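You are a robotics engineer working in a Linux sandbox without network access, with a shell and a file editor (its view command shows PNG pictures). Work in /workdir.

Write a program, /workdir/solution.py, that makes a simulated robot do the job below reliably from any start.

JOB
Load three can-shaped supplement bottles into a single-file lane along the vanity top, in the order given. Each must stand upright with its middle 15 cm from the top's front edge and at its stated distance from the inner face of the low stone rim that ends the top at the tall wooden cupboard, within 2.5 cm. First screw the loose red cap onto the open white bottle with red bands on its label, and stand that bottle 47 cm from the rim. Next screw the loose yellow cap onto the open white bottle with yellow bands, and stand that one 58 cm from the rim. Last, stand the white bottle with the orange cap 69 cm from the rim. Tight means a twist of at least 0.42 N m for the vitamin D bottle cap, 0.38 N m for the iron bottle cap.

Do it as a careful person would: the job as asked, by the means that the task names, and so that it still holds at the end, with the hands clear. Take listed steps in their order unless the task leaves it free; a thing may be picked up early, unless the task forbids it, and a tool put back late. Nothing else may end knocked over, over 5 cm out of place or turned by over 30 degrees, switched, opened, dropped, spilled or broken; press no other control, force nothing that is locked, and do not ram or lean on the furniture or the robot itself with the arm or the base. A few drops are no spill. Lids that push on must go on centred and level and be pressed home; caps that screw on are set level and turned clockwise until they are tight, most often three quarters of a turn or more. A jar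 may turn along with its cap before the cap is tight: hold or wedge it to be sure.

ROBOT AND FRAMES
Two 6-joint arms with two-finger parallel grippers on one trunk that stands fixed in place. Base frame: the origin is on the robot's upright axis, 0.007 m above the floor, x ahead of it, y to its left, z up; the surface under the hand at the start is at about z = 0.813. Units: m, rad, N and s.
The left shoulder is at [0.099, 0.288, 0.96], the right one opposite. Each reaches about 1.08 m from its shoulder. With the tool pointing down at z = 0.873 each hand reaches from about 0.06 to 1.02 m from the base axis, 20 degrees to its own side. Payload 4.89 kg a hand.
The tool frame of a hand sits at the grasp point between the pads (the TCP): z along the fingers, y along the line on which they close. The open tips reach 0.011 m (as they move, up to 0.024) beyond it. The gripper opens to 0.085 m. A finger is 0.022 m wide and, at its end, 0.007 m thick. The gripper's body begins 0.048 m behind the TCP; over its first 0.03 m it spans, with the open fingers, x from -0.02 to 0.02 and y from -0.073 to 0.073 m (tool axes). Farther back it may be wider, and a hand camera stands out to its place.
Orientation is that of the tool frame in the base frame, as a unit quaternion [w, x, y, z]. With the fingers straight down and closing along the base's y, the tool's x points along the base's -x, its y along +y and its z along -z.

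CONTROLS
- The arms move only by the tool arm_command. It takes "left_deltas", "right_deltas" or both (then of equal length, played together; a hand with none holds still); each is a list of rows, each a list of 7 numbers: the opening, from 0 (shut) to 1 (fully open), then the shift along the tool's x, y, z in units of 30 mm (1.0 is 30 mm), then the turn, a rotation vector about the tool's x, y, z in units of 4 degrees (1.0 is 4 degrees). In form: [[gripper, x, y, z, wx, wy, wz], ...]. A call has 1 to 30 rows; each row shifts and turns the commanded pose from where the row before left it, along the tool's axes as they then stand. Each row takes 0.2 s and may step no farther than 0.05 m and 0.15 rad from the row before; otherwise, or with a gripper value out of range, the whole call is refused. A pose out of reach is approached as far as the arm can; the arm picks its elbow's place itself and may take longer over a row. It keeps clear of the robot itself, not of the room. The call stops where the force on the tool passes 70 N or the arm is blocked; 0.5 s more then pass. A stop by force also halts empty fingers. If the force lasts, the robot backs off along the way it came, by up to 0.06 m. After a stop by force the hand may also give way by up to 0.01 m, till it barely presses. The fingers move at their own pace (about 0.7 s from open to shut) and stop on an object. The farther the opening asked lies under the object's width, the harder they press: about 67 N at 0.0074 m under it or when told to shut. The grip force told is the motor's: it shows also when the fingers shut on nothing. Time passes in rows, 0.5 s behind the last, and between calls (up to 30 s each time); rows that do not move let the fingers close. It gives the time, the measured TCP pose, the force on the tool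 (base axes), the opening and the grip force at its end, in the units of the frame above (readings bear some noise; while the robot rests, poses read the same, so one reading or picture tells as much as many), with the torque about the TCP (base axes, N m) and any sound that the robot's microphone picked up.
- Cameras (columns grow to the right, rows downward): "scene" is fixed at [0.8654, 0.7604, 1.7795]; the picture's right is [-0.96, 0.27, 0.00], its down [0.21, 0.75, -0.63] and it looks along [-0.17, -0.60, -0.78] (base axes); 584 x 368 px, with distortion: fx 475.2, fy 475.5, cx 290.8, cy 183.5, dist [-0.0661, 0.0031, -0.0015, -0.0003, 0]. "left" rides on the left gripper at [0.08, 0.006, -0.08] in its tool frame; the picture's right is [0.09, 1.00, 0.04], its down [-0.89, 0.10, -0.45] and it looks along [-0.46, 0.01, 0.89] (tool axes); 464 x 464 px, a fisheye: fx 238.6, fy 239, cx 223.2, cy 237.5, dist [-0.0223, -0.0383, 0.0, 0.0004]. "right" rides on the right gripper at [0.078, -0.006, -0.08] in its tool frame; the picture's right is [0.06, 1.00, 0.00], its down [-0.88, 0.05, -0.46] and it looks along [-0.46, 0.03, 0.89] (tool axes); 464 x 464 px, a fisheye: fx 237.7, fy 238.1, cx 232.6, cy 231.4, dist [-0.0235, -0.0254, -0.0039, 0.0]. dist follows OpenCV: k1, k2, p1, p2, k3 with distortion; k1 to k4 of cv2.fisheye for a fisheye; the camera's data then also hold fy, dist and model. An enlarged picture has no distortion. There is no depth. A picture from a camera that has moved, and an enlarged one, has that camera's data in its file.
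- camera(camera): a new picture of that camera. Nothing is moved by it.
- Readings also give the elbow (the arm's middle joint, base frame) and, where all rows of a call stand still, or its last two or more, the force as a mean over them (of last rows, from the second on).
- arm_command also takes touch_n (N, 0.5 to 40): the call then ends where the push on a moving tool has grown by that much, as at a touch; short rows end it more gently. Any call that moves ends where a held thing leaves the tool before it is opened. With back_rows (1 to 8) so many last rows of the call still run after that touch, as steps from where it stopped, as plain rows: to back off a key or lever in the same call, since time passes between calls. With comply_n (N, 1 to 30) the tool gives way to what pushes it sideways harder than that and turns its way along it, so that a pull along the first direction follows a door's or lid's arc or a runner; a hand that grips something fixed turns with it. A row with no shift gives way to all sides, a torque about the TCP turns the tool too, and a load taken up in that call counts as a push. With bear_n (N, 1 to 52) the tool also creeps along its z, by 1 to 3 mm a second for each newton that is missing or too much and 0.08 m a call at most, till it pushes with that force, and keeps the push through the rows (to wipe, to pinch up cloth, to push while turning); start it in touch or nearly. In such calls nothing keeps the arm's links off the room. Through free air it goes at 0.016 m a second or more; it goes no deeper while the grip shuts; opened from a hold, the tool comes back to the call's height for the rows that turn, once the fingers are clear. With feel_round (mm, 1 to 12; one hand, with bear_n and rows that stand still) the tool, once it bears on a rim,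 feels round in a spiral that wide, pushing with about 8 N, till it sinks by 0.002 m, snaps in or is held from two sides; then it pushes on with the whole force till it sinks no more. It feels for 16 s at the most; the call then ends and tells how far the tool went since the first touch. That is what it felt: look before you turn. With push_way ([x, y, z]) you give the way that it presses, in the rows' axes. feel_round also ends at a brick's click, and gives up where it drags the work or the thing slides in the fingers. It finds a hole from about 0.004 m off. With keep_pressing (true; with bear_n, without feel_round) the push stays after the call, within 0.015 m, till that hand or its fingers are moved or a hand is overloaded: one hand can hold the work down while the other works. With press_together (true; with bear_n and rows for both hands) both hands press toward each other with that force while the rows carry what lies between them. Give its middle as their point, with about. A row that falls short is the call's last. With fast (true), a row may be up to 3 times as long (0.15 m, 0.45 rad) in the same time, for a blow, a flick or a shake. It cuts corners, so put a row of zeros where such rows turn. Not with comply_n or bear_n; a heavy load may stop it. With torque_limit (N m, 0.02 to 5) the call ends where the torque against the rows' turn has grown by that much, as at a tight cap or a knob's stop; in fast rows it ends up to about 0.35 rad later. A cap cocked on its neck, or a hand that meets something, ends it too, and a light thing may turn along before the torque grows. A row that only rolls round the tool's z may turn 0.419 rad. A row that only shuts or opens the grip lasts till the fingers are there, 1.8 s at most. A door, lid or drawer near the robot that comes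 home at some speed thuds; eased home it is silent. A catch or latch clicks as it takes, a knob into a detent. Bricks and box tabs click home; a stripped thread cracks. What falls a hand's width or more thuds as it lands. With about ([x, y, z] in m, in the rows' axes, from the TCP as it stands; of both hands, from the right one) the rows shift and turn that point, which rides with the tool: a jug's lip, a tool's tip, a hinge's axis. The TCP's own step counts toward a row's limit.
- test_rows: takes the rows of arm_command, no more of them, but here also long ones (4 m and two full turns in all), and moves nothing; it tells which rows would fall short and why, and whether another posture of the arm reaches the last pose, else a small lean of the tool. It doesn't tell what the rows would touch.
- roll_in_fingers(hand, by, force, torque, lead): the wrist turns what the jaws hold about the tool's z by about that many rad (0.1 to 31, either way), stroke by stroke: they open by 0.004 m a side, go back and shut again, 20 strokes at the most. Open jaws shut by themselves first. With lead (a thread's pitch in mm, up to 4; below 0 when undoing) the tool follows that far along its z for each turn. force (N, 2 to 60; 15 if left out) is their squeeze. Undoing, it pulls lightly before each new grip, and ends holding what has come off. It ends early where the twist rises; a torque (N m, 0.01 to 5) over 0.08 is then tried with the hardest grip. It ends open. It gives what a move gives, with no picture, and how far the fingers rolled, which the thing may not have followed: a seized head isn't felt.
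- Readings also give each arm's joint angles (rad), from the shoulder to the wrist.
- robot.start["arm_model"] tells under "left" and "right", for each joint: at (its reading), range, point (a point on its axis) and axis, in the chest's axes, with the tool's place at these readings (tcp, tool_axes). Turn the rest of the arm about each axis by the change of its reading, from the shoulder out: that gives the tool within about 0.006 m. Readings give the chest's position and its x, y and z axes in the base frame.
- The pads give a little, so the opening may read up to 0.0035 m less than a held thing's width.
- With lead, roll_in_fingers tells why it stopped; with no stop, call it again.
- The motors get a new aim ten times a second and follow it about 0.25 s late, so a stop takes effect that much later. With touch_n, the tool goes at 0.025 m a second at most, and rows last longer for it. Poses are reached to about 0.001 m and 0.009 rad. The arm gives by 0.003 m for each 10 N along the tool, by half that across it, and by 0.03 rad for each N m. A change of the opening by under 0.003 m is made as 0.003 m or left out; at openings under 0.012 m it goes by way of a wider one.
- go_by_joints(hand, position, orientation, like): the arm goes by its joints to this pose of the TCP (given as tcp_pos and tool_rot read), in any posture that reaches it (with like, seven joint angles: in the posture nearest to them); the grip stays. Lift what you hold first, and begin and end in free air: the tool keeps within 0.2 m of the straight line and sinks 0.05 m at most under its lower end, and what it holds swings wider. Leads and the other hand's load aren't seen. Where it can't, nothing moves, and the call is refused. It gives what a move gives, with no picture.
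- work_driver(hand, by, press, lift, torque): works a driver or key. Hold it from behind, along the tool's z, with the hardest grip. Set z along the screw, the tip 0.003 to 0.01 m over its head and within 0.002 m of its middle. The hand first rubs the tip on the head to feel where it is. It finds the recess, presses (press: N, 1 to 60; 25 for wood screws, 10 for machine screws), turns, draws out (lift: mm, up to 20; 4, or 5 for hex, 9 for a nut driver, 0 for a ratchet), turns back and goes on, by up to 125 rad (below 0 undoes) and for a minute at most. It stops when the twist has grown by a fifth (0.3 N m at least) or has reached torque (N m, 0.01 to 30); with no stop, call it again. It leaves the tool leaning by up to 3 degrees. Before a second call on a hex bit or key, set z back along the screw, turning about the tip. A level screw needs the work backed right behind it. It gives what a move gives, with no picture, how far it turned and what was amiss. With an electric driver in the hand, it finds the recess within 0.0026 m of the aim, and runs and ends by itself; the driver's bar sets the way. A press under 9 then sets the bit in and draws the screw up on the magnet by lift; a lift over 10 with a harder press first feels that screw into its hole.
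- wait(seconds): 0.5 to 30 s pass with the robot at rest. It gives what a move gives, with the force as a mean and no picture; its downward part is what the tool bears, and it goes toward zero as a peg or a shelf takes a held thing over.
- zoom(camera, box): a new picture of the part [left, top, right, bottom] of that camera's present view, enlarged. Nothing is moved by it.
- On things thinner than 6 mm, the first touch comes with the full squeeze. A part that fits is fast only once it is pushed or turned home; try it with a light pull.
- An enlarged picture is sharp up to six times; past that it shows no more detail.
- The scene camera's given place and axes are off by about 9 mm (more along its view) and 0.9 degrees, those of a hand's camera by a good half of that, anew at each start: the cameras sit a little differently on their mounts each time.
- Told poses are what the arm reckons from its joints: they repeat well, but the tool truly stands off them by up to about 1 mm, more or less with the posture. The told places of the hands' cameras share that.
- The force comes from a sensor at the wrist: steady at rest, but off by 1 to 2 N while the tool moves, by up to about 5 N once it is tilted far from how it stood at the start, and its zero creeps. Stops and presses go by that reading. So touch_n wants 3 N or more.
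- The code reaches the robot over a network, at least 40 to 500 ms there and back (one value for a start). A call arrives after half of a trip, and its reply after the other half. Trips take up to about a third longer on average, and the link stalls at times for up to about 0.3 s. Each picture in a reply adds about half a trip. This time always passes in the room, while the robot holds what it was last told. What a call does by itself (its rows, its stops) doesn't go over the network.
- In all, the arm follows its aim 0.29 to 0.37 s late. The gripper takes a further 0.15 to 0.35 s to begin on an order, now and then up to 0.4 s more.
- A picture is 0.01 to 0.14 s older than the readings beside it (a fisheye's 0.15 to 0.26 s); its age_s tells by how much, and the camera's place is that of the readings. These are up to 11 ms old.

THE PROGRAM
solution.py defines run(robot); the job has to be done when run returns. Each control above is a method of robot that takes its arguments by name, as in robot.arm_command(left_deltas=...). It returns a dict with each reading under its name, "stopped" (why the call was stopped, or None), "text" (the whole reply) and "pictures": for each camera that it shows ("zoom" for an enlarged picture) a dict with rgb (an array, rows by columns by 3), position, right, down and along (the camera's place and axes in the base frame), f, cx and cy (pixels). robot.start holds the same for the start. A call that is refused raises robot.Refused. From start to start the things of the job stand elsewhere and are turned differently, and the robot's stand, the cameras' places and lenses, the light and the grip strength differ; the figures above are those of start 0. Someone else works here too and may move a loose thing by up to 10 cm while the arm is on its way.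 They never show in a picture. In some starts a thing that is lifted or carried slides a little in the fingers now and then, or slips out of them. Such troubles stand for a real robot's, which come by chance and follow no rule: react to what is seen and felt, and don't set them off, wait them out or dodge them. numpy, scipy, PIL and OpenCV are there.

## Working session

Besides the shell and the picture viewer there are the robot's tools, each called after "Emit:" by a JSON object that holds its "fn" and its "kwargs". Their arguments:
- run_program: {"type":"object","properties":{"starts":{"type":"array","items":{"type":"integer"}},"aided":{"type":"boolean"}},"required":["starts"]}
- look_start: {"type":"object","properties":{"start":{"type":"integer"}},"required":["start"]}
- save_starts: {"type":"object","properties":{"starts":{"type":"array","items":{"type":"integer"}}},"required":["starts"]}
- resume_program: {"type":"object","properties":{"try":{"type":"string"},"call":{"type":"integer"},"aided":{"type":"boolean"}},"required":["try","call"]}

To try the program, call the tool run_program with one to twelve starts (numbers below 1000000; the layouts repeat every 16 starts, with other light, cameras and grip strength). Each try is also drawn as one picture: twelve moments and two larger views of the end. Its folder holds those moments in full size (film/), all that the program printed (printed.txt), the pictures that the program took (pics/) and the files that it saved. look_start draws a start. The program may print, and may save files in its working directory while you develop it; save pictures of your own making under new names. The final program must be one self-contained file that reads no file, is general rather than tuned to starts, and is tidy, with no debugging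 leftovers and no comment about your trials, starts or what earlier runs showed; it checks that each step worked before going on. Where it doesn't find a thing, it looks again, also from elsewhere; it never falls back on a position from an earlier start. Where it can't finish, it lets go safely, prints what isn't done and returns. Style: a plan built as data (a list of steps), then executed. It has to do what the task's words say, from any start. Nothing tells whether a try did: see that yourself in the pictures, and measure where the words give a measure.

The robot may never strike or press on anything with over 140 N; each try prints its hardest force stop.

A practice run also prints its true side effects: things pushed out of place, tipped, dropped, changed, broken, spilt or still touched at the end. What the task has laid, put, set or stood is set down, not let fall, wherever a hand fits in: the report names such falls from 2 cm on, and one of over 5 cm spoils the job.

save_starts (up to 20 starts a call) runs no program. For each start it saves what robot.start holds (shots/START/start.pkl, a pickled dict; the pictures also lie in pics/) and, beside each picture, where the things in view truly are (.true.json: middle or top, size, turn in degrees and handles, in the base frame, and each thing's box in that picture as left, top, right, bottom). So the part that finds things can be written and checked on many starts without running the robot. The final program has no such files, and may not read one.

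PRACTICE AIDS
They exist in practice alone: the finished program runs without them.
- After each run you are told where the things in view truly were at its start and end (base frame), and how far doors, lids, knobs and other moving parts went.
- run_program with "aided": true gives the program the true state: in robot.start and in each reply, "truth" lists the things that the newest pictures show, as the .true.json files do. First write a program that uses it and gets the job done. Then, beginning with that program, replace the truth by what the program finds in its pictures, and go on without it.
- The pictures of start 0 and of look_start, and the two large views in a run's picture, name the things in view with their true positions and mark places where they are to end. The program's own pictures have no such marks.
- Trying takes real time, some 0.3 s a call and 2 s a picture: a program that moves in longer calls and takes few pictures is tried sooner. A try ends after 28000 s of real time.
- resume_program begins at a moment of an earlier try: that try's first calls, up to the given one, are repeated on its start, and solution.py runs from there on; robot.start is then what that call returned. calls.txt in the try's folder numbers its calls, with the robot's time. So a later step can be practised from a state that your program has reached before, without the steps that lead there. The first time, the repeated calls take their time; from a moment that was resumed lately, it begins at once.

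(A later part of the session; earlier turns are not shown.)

View /workdir/view/a.png

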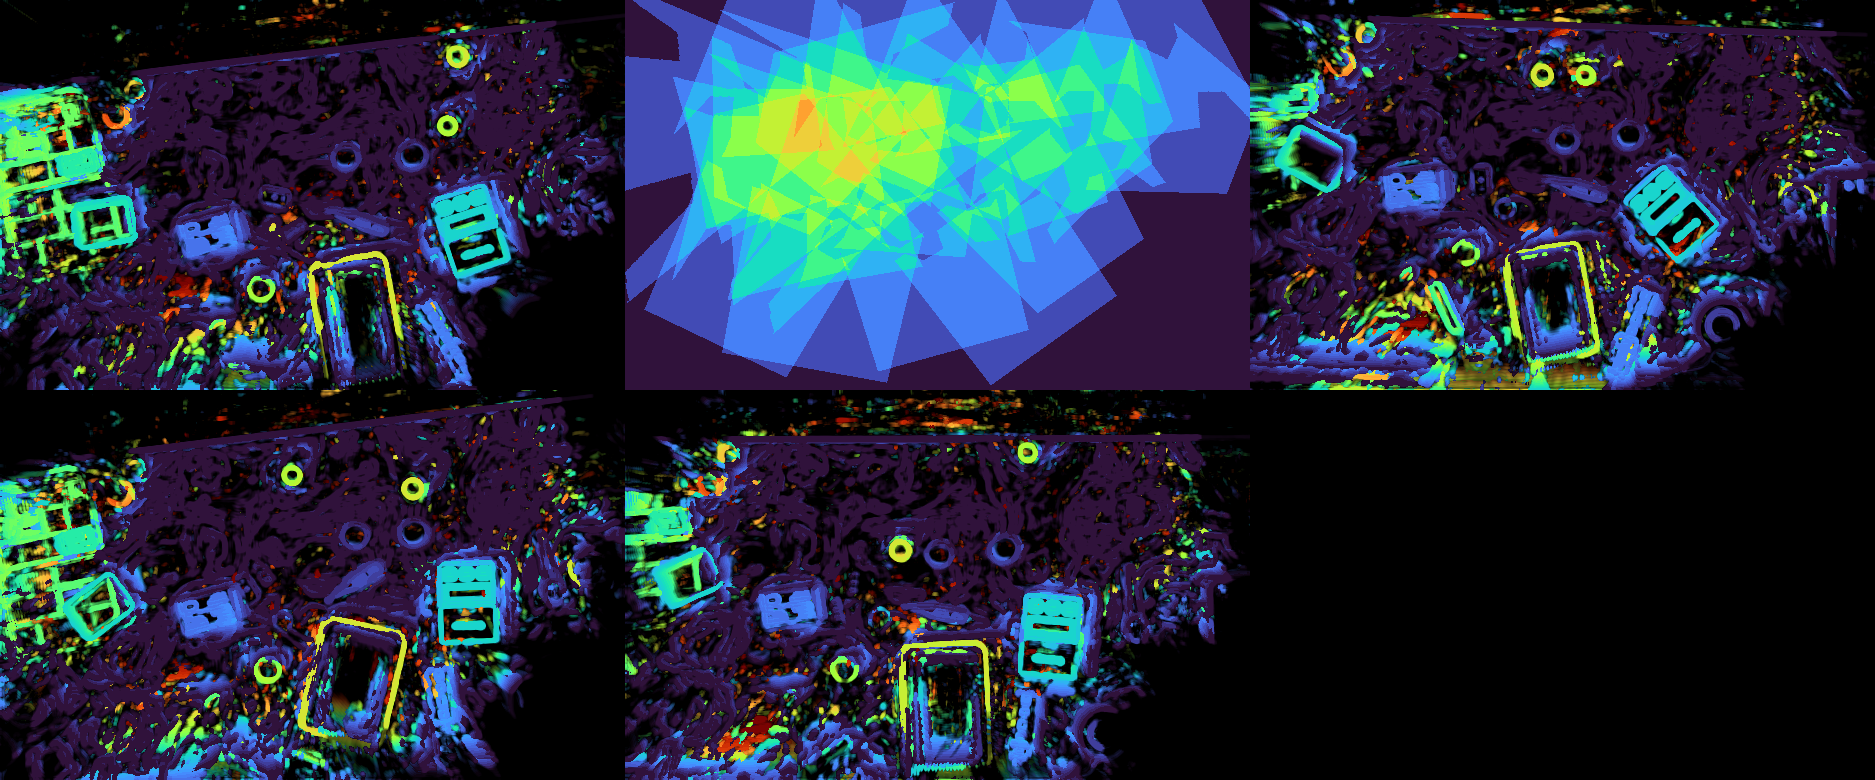

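View /workdir/view/b.png

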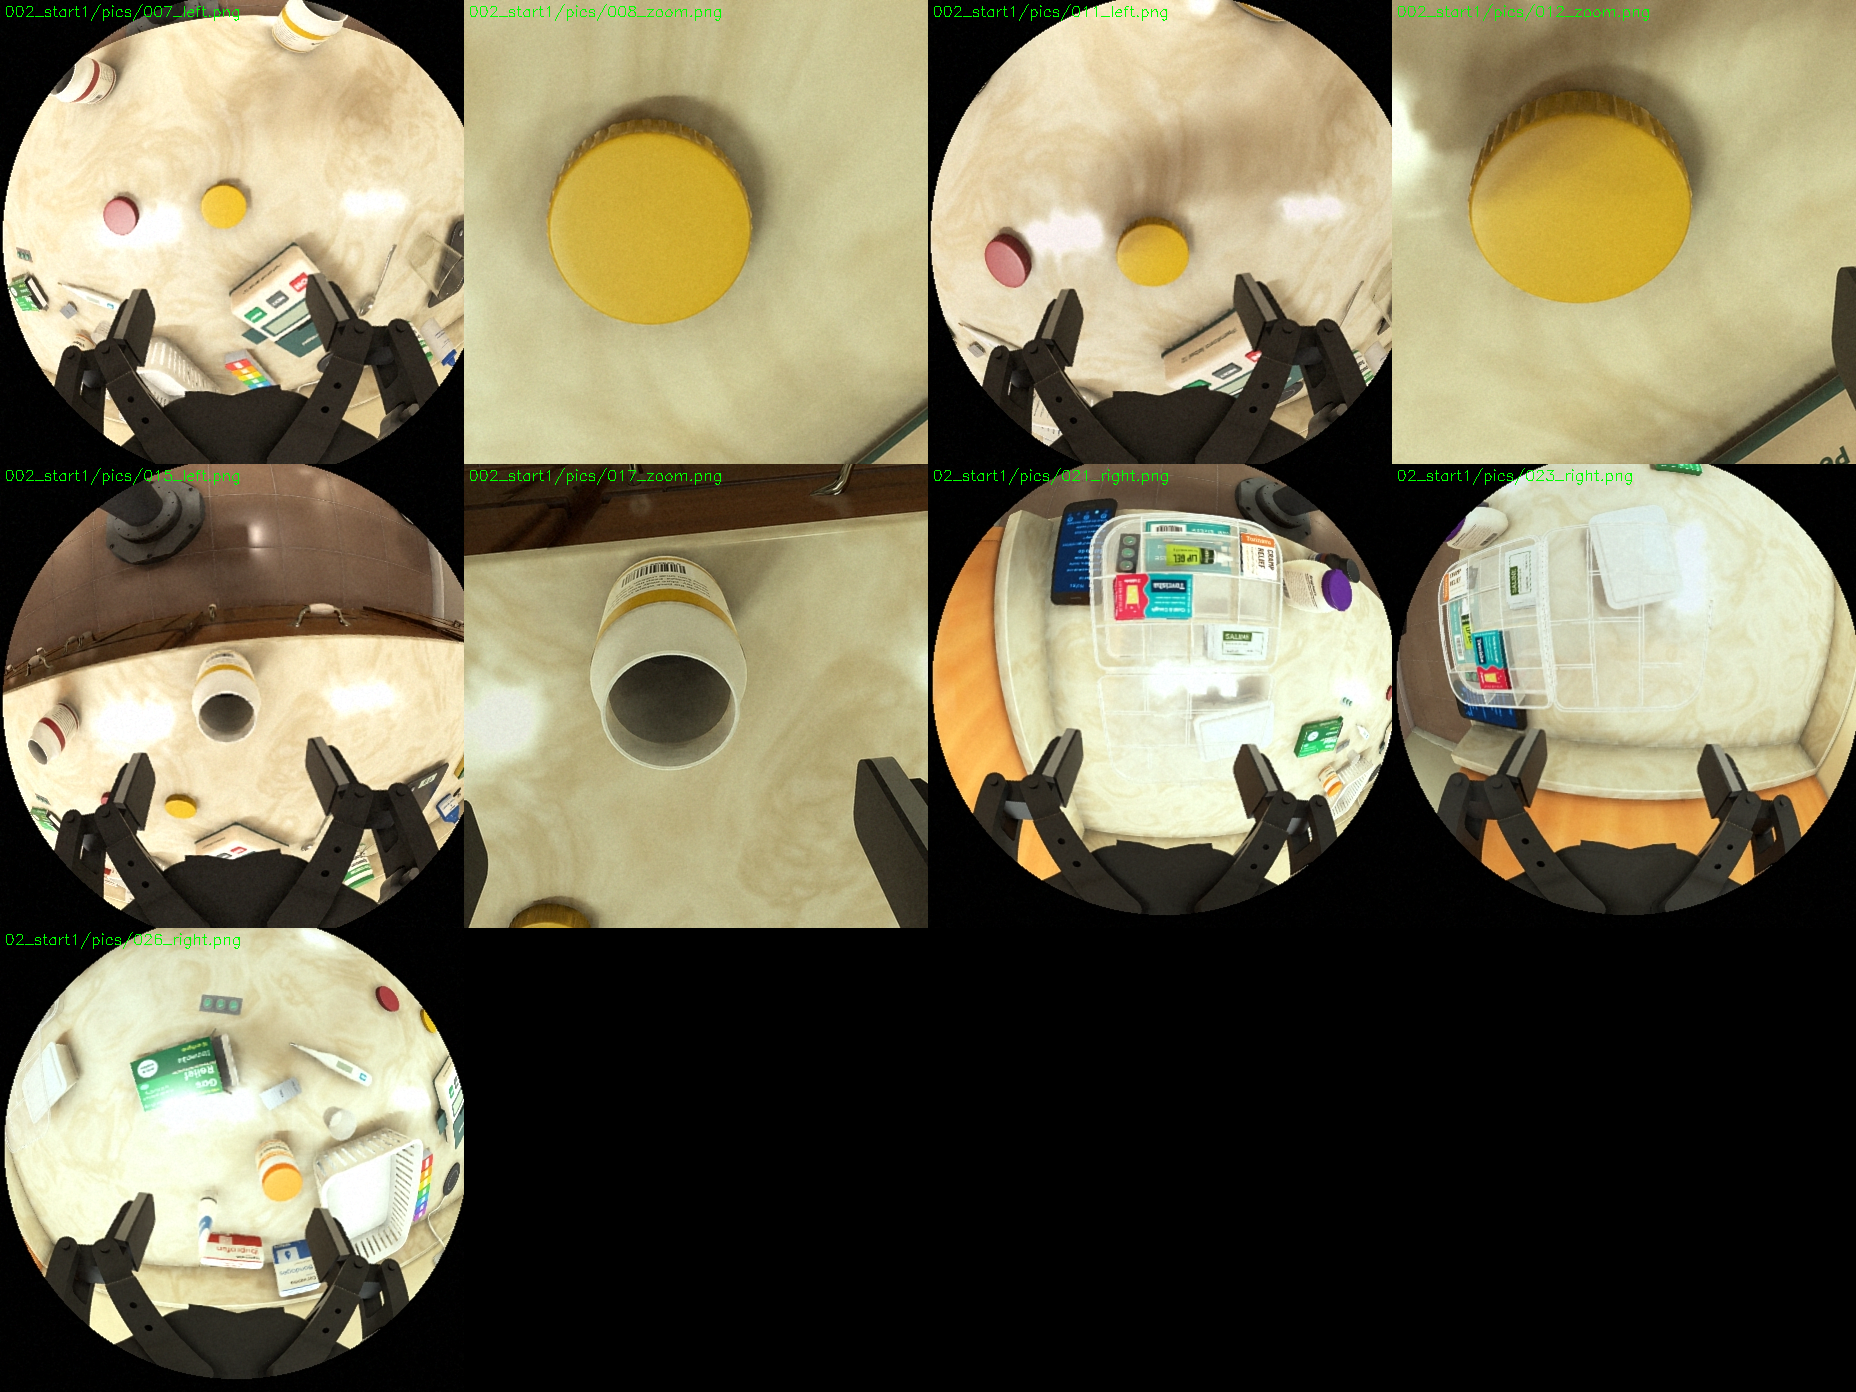

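```bash
cd /workdir && ls . parts dev runs && cat parts/10_head.py parts/20_geometry.py parts/30_views.py
```

```text
.:
dev
parts
pics
runs
shots
solution.py
start0
view

dev:
kin0.py
l0.py
lib0.py
load.py
mont.py
survey.py

parts:
10_head.py
20_geometry.py
30_views.py
40_find.py
50_arm.py

runs:
002_start1
003_start1
004_start1
005_start1
006_start0
006_start15
006_start5
008_start0
008_start10
008_start12
008_start14
008_start15
008_start5
009_start14
009_start2
009_start32
009_start5
009_start9
"""Cap two supplement bottles and stand three in a lane along the vanity top.

The hand cameras survey the top and are calibrated against its marbling. One
hand then steadies an open bottle from the side while the other sets its cap
on, screws it to a measured twist and carries the bottle to the lane.
Units are m, rad, N and s, in the base frame.
"""
import itertools
from dataclasses import dataclass, field, replace
from functools import cached_property

import cv2
import numpy as np
from scipy import ndimage, sparse
from scipy.optimize import least_squares
from scipy.sparse.csgraph import dijkstra
from scipy.spatial import cKDTree
from scipy.spatial.transform import Rotation


class Setback(Exception):
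    """A part of a step did not work out; the step may be tried afresh."""


# ---------------------------------------------------------------- geometry

UP = np.array([0.0, 0.0, 1.0])
MIRROR = np.diag([1.0, -1.0, 1.0])
FINGERS_DOWN = np.diag([-1.0, 1.0, -1.0])
rad = np.radians
norm = np.linalg.norm


def spin(vector):
    return Rotation.from_rotvec(vector).as_matrix()


def spin_between(first, second):
    """Rotation vector, in the axes of the first, that leads to the second."""
    return Rotation.from_matrix(first.T @ second).as_rotvec()


def heading(angle):
    return np.stack([np.cos(angle), np.sin(angle), np.zeros_like(angle, float)], -1)


def bearing(vector):
    return float(np.arctan2(vector[1], vector[0]))


def wrap(angle):
    return (angle + np.pi) % (2 * np.pi) - np.pi


def at_height(point, z):
    return np.array([point[0], point[1], z], float)


def apart(first, second):
    """Level distance between two points."""
    return float(np.hypot(first[0] - second[0], first[1] - second[1]))


def downward(yaw=0.0, lean=0.0):
    """Fingers down with the camera looking toward yaw; lean swings them that way."""
    return spin([0, 0, yaw]) @ spin([0, -lean, 0]) @ FINGERS_DOWN


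def pointing(azimuth, lean):
    """Fingers swung from straight down toward azimuth, with the camera on top."""
    return downward(azimuth + np.pi, -lean)


class Grid:
    """Square cells over a level rectangle; arrays on it are indexed [x, y]."""

    def __init__(self, low, high, cell):
        self.low, self.cell = np.array(low[:2], float), cell
        axes = [np.arange(low[k], high[k], cell) for k in (0, 1)]
        self.xy = np.stack(np.meshgrid(*axes, indexing="ij"), -1)
        self.shape = self.xy.shape[:2]

    def place(self, index):
        return self.low + self.cell * np.asarray(index)

    def index(self, points):
        index = np.round((np.asarray(points)[..., :2] - self.low) / self.cell).astype(int)
        return tuple(np.clip(index, 0, np.array(self.shape) - 1).T)


# ---------------------------------------------------------------- pictures

@dataclass
class Mount:
    """How a hand camera truly sits, against its told place, in its own axes."""
    shift: np.ndarray = field(default_factory=lambda: np.zeros(3))
    turn: np.ndarray = field(default_factory=lambda: np.eye(3))


class View:
    """An enlarged, hence undistorted, picture of a hand camera."""

    def __init__(self, picture, mount, hand=None):
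        self.rgb = np.ascontiguousarray(picture["rgb"], np.float32)
        self.mount, self.hand = mount, hand
        self.told_eye = np.array(picture["position"], float)
        self.told_axes = np.stack([picture[k] for k in ("right", "down", "along")], 1)
        self.lens = np.array([[picture["f"], 0, picture["cx"]],
                              [0, picture.get("fy", picture["f"]), picture["cy"]],
                              [0, 0, 1]])
        self.clear = np.ones(self.rgb.shape[:2], np.uint8)

    @property
    def eye(self):
        return self.told_eye + self.told_axes @ self.mount.shift

    @property
    def matrix(self):
        return self.lens @ (self.told_axes @ self.mount.turn).T

    def pixels(self, points):
        scaled = (np.asarray(points) - self.eye) @ self.matrix.T
        return scaled[..., :2] / np.maximum(scaled[..., 2:], 1e-4)

    def rays(self, pixels):
        pixels = np.asarray(pixels, float)
        full = np.concatenate([pixels, np.ones_like(pixels[..., :1])], -1)
        rays = full @ np.linalg.inv(self.matrix).T
        return rays / norm(rays, axis=-1, keepdims=True)

    def on_level(self, pixels, z):
        rays = self.rays(pixels)
        return self.eye + rays * (z - self.eye[2]) / np.minimum(rays[..., 2:], -1e-3)

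    def mask_fingers(self, slack):
        """Mark what the hand's own fingers cover as not showing the room."""
        position, axes, opening = self.hand
        half, tip = opening / 2, tip_reach(opening)
        blocks = ((0.011, half, half + 0.014, tip - 0.04, tip),
                  (0.02, half - 0.01, half + 0.035, -0.06, tip - 0.038))
        self.clear[:] = 1
        for side, (wide, inner, outer, back, front) in itertools.product((-1, 1), blocks):
            corners = itertools.product((-wide - slack, wide + slack),
                                        (side * (inner - slack), side * (outer + slack)),
                                        (back, front + slack))
            outline = self.pixels(position + np.array(list(corners)) @ axes.T)
            outline = cv2.convexHull(np.clip(outline, -2e4, 2e4).astype(np.int32))
            cv2.fillConvexPoly(self.clear, outline, 0)

    def sample(self, image, points):
        """The image's values at points of the room, and which of them are in view."""
        pixels = self.pixels(points).astype(np.float32)
        shape = pixels.shape[:-1]
        pixels = np.clip(pixels, -9, 9999).reshape(-1, shape[-1], 2)
        values = cv2.remap(image, pixels, None, cv2.INTER_LINEAR, borderMode=cv2.BORDER_REPLICATE)
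        seen = cv2.remap(self.clear, pixels, None, cv2.INTER_NEAREST)
        return values.reshape(shape + image.shape[2:]), seen.reshape(shape) > 0

    def flatten(self, image, grid, z):
        """The image as laid on a grid at height z, and which cells are in view."""
        corner = at_height(grid.low, z) - self.eye
        warp = self.matrix @ np.stack([[0, grid.cell, 0], [grid.cell, 0, 0], corner], 1)
        size, inverse = grid.shape[::-1], cv2.WARP_INVERSE_MAP
        flat = cv2.warpPerspective(image, warp, size, flags=inverse | cv2.INTER_LINEAR,
                                   borderMode=cv2.BORDER_REPLICATE)
        seen = cv2.warpPerspective(self.clear, warp, size, flags=inverse | cv2.INTER_NEAREST)
        return flat, seen > 0

    @cached_property
    def grey(self):
        """Brightness, mostly from blue, which shows the marbling best and clips last."""
        return self.rgb @ np.float32([0.15, 0.25, 0.6])

    @cached_property
    def soft(self):
        return blur(self.grey, 0.9)

    @cached_property
    def tint(self):
        """Colours in proportion to that of the stone top."""
        bright = self.rgb[self.grey >= np.percentile(self.grey, 50)]
        return self.rgb / np.maximum(np.median(bright, axis=0), 1)


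def blur(image, sigma):
    return cv2.GaussianBlur(image, (0, 0), sigma)


def texture(image, fine, coarse, floor):
    """Band-passed image with its local contrast evened out."""
    band = blur(image, fine) - blur(image, coarse)
    return band / np.sqrt(blur(band * band, coarse) + floor ** 2)


def densest(values, width):
    """The middle of the tightest cluster among the values."""
    values = np.sort(values)
    ends = np.searchsorted(values, values + width)
    first = np.argmax(ends - np.arange(len(values)))
    return float(np.median(values[first:ends[first]]))


def rough_top_height(views):
    """The height at which most features that two views share lie."""
    sift, matcher = cv2.SIFT_create(800), cv2.BFMatcher()
    features = []
    for view in views:
        image = np.clip(128 + 55 * texture(view.grey, 1.0, 12, 3), 0, 255).astype(np.uint8)
        keys, codes = sift.detectAndCompute(image, view.clear)
        if len(keys) > 10:
            features.append((view.eye, view.rays([key.pt for key in keys]), codes))
    heights = []
    for (eye_a, rays_a, codes_a), (eye_b, rays_b, codes_b) in itertools.combinations(features, 2):
        if not 0.05 < norm(eye_a - eye_b) < 0.35:
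            continue
        for best, second in matcher.knnMatch(codes_a, codes_b, k=2):
            if best.distance < 0.8 * second.distance:
                a, b = rays_a[best.queryIdx], rays_b[best.trainIdx]
                far = np.linalg.lstsq(np.stack([a, -b], 1), eye_b - eye_a, rcond=None)[0]
                point = eye_a + far[0] * a
                if norm(point - eye_b - far[1] * b) < 0.02 and 0.15 < eye_a[2] - point[2] < 0.7:
                    heights.append(point[2])
    if len(heights) < 20:
        raise Setback("the vanity top was not seen")
    return densest(heights, 0.025)


def shared_patches(views, z, leeway):
    """Pixel pairs that show the same patch of the level z in two views."""
    eyes = np.array([view.eye for view in views])
    grid = Grid(eyes.min(0) - 0.35, eyes.max(0) + 0.35, 0.0015)
    half, reach = 16, int(leeway / grid.cell)
    flats = []
    for view in views:
        flat, seen = view.flatten(view.grey, grid, z)
        whole = ndimage.minimum_filter(seen, 2 * half + 1, mode="constant")
        flats.append((view, np.pad(texture(flat, 1.0, 5, 1.5) * seen, reach), whole))
    pairs = []
    for (view_a, flat_a, whole_a), (view_b, flat_b, whole_b) in itertools.combinations(flats, 2):
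        found = []
        for i, j in 22 * np.argwhere((whole_a & whole_b)[::22, ::22]):
            u, v = i + reach - half, j + reach - half
            size = 2 * half + 1
            around = flat_b[u - reach:u + size + reach, v - reach:v + size + reach]
            match = cv2.matchTemplate(around, flat_a[u:u + size, v:v + size], cv2.TM_CCOEFF_NORMED)
            p, q = np.unravel_index(match.argmax(), match.shape)
            if match[p, q] < 0.55 or min(p, q) == 0 or max(p, q) == 2 * reach:
                continue
            m = match[p - 1:p + 2, q - 1:q + 2]
            mixed = (m[2, 2] + m[0, 0] - m[2, 0] - m[0, 2]) / 4
            curve = -np.array([[m[2, 1] + m[0, 1] - 2 * m[1, 1], mixed],
                               [mixed, m[1, 2] + m[1, 0] - 2 * m[1, 1]]])
            if np.linalg.eigvalsh(curve)[0] > 0.04:
                fraction = np.linalg.solve(curve, [m[2, 1] - m[0, 1], m[1, 2] - m[1, 0]]) / 2
                there = np.array([i + p - reach, j + q - reach]) + fraction
                found.append([at_height(grid.place([i, j]), z), at_height(grid.place(there), z)])
        if len(found) >= 3:
            found = np.array(found)
            pairs.append((view_a, view_a.pixels(found[:, 0]), view_b, view_b.pixels(found[:, 1])))
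    return pairs


def calibrate(views, mounts):
    """Set the mounts so that all views agree on the top's marbling; give its height."""
    spread = np.tile([0.005, 0.005, 0.01, 0.01, 0.01, 0.01], len(mounts))

    def misfit(unknowns, pairs):
        for mount, own in zip(mounts, unknowns[1:].reshape(-1, 6)):
            mount.shift, mount.turn = own[:3], spin(own[3:])
        gaps = [(a.on_level(in_a, unknowns[0]) - b.on_level(in_b, unknowns[0]))[:, :2].ravel()
                for a, in_a, b, in_b in pairs]
        return np.concatenate(gaps + [0.001 * unknowns[1:] / spread]) * 1000

    unknowns = np.r_[rough_top_height(views), np.zeros(len(spread))]
    for leeway, scales in ((0.03, (8, 3, 1)), (0.006, (0.6,))):
        pairs = shared_patches(views, unknowns[0], leeway)
        if len(pairs) < 6:
            raise Setback("the views of the top do not match one another")
        for scale in scales:
            unknowns = least_squares(misfit, unknowns, args=(pairs,), loss="cauchy",
                                     f_scale=scale, x_scale=0.005, max_nfev=40).x
        misfit(unknowns, pairs)
    for view in views:
        view.mask_fingers(0.003)
    return float(unknowns[0])
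```

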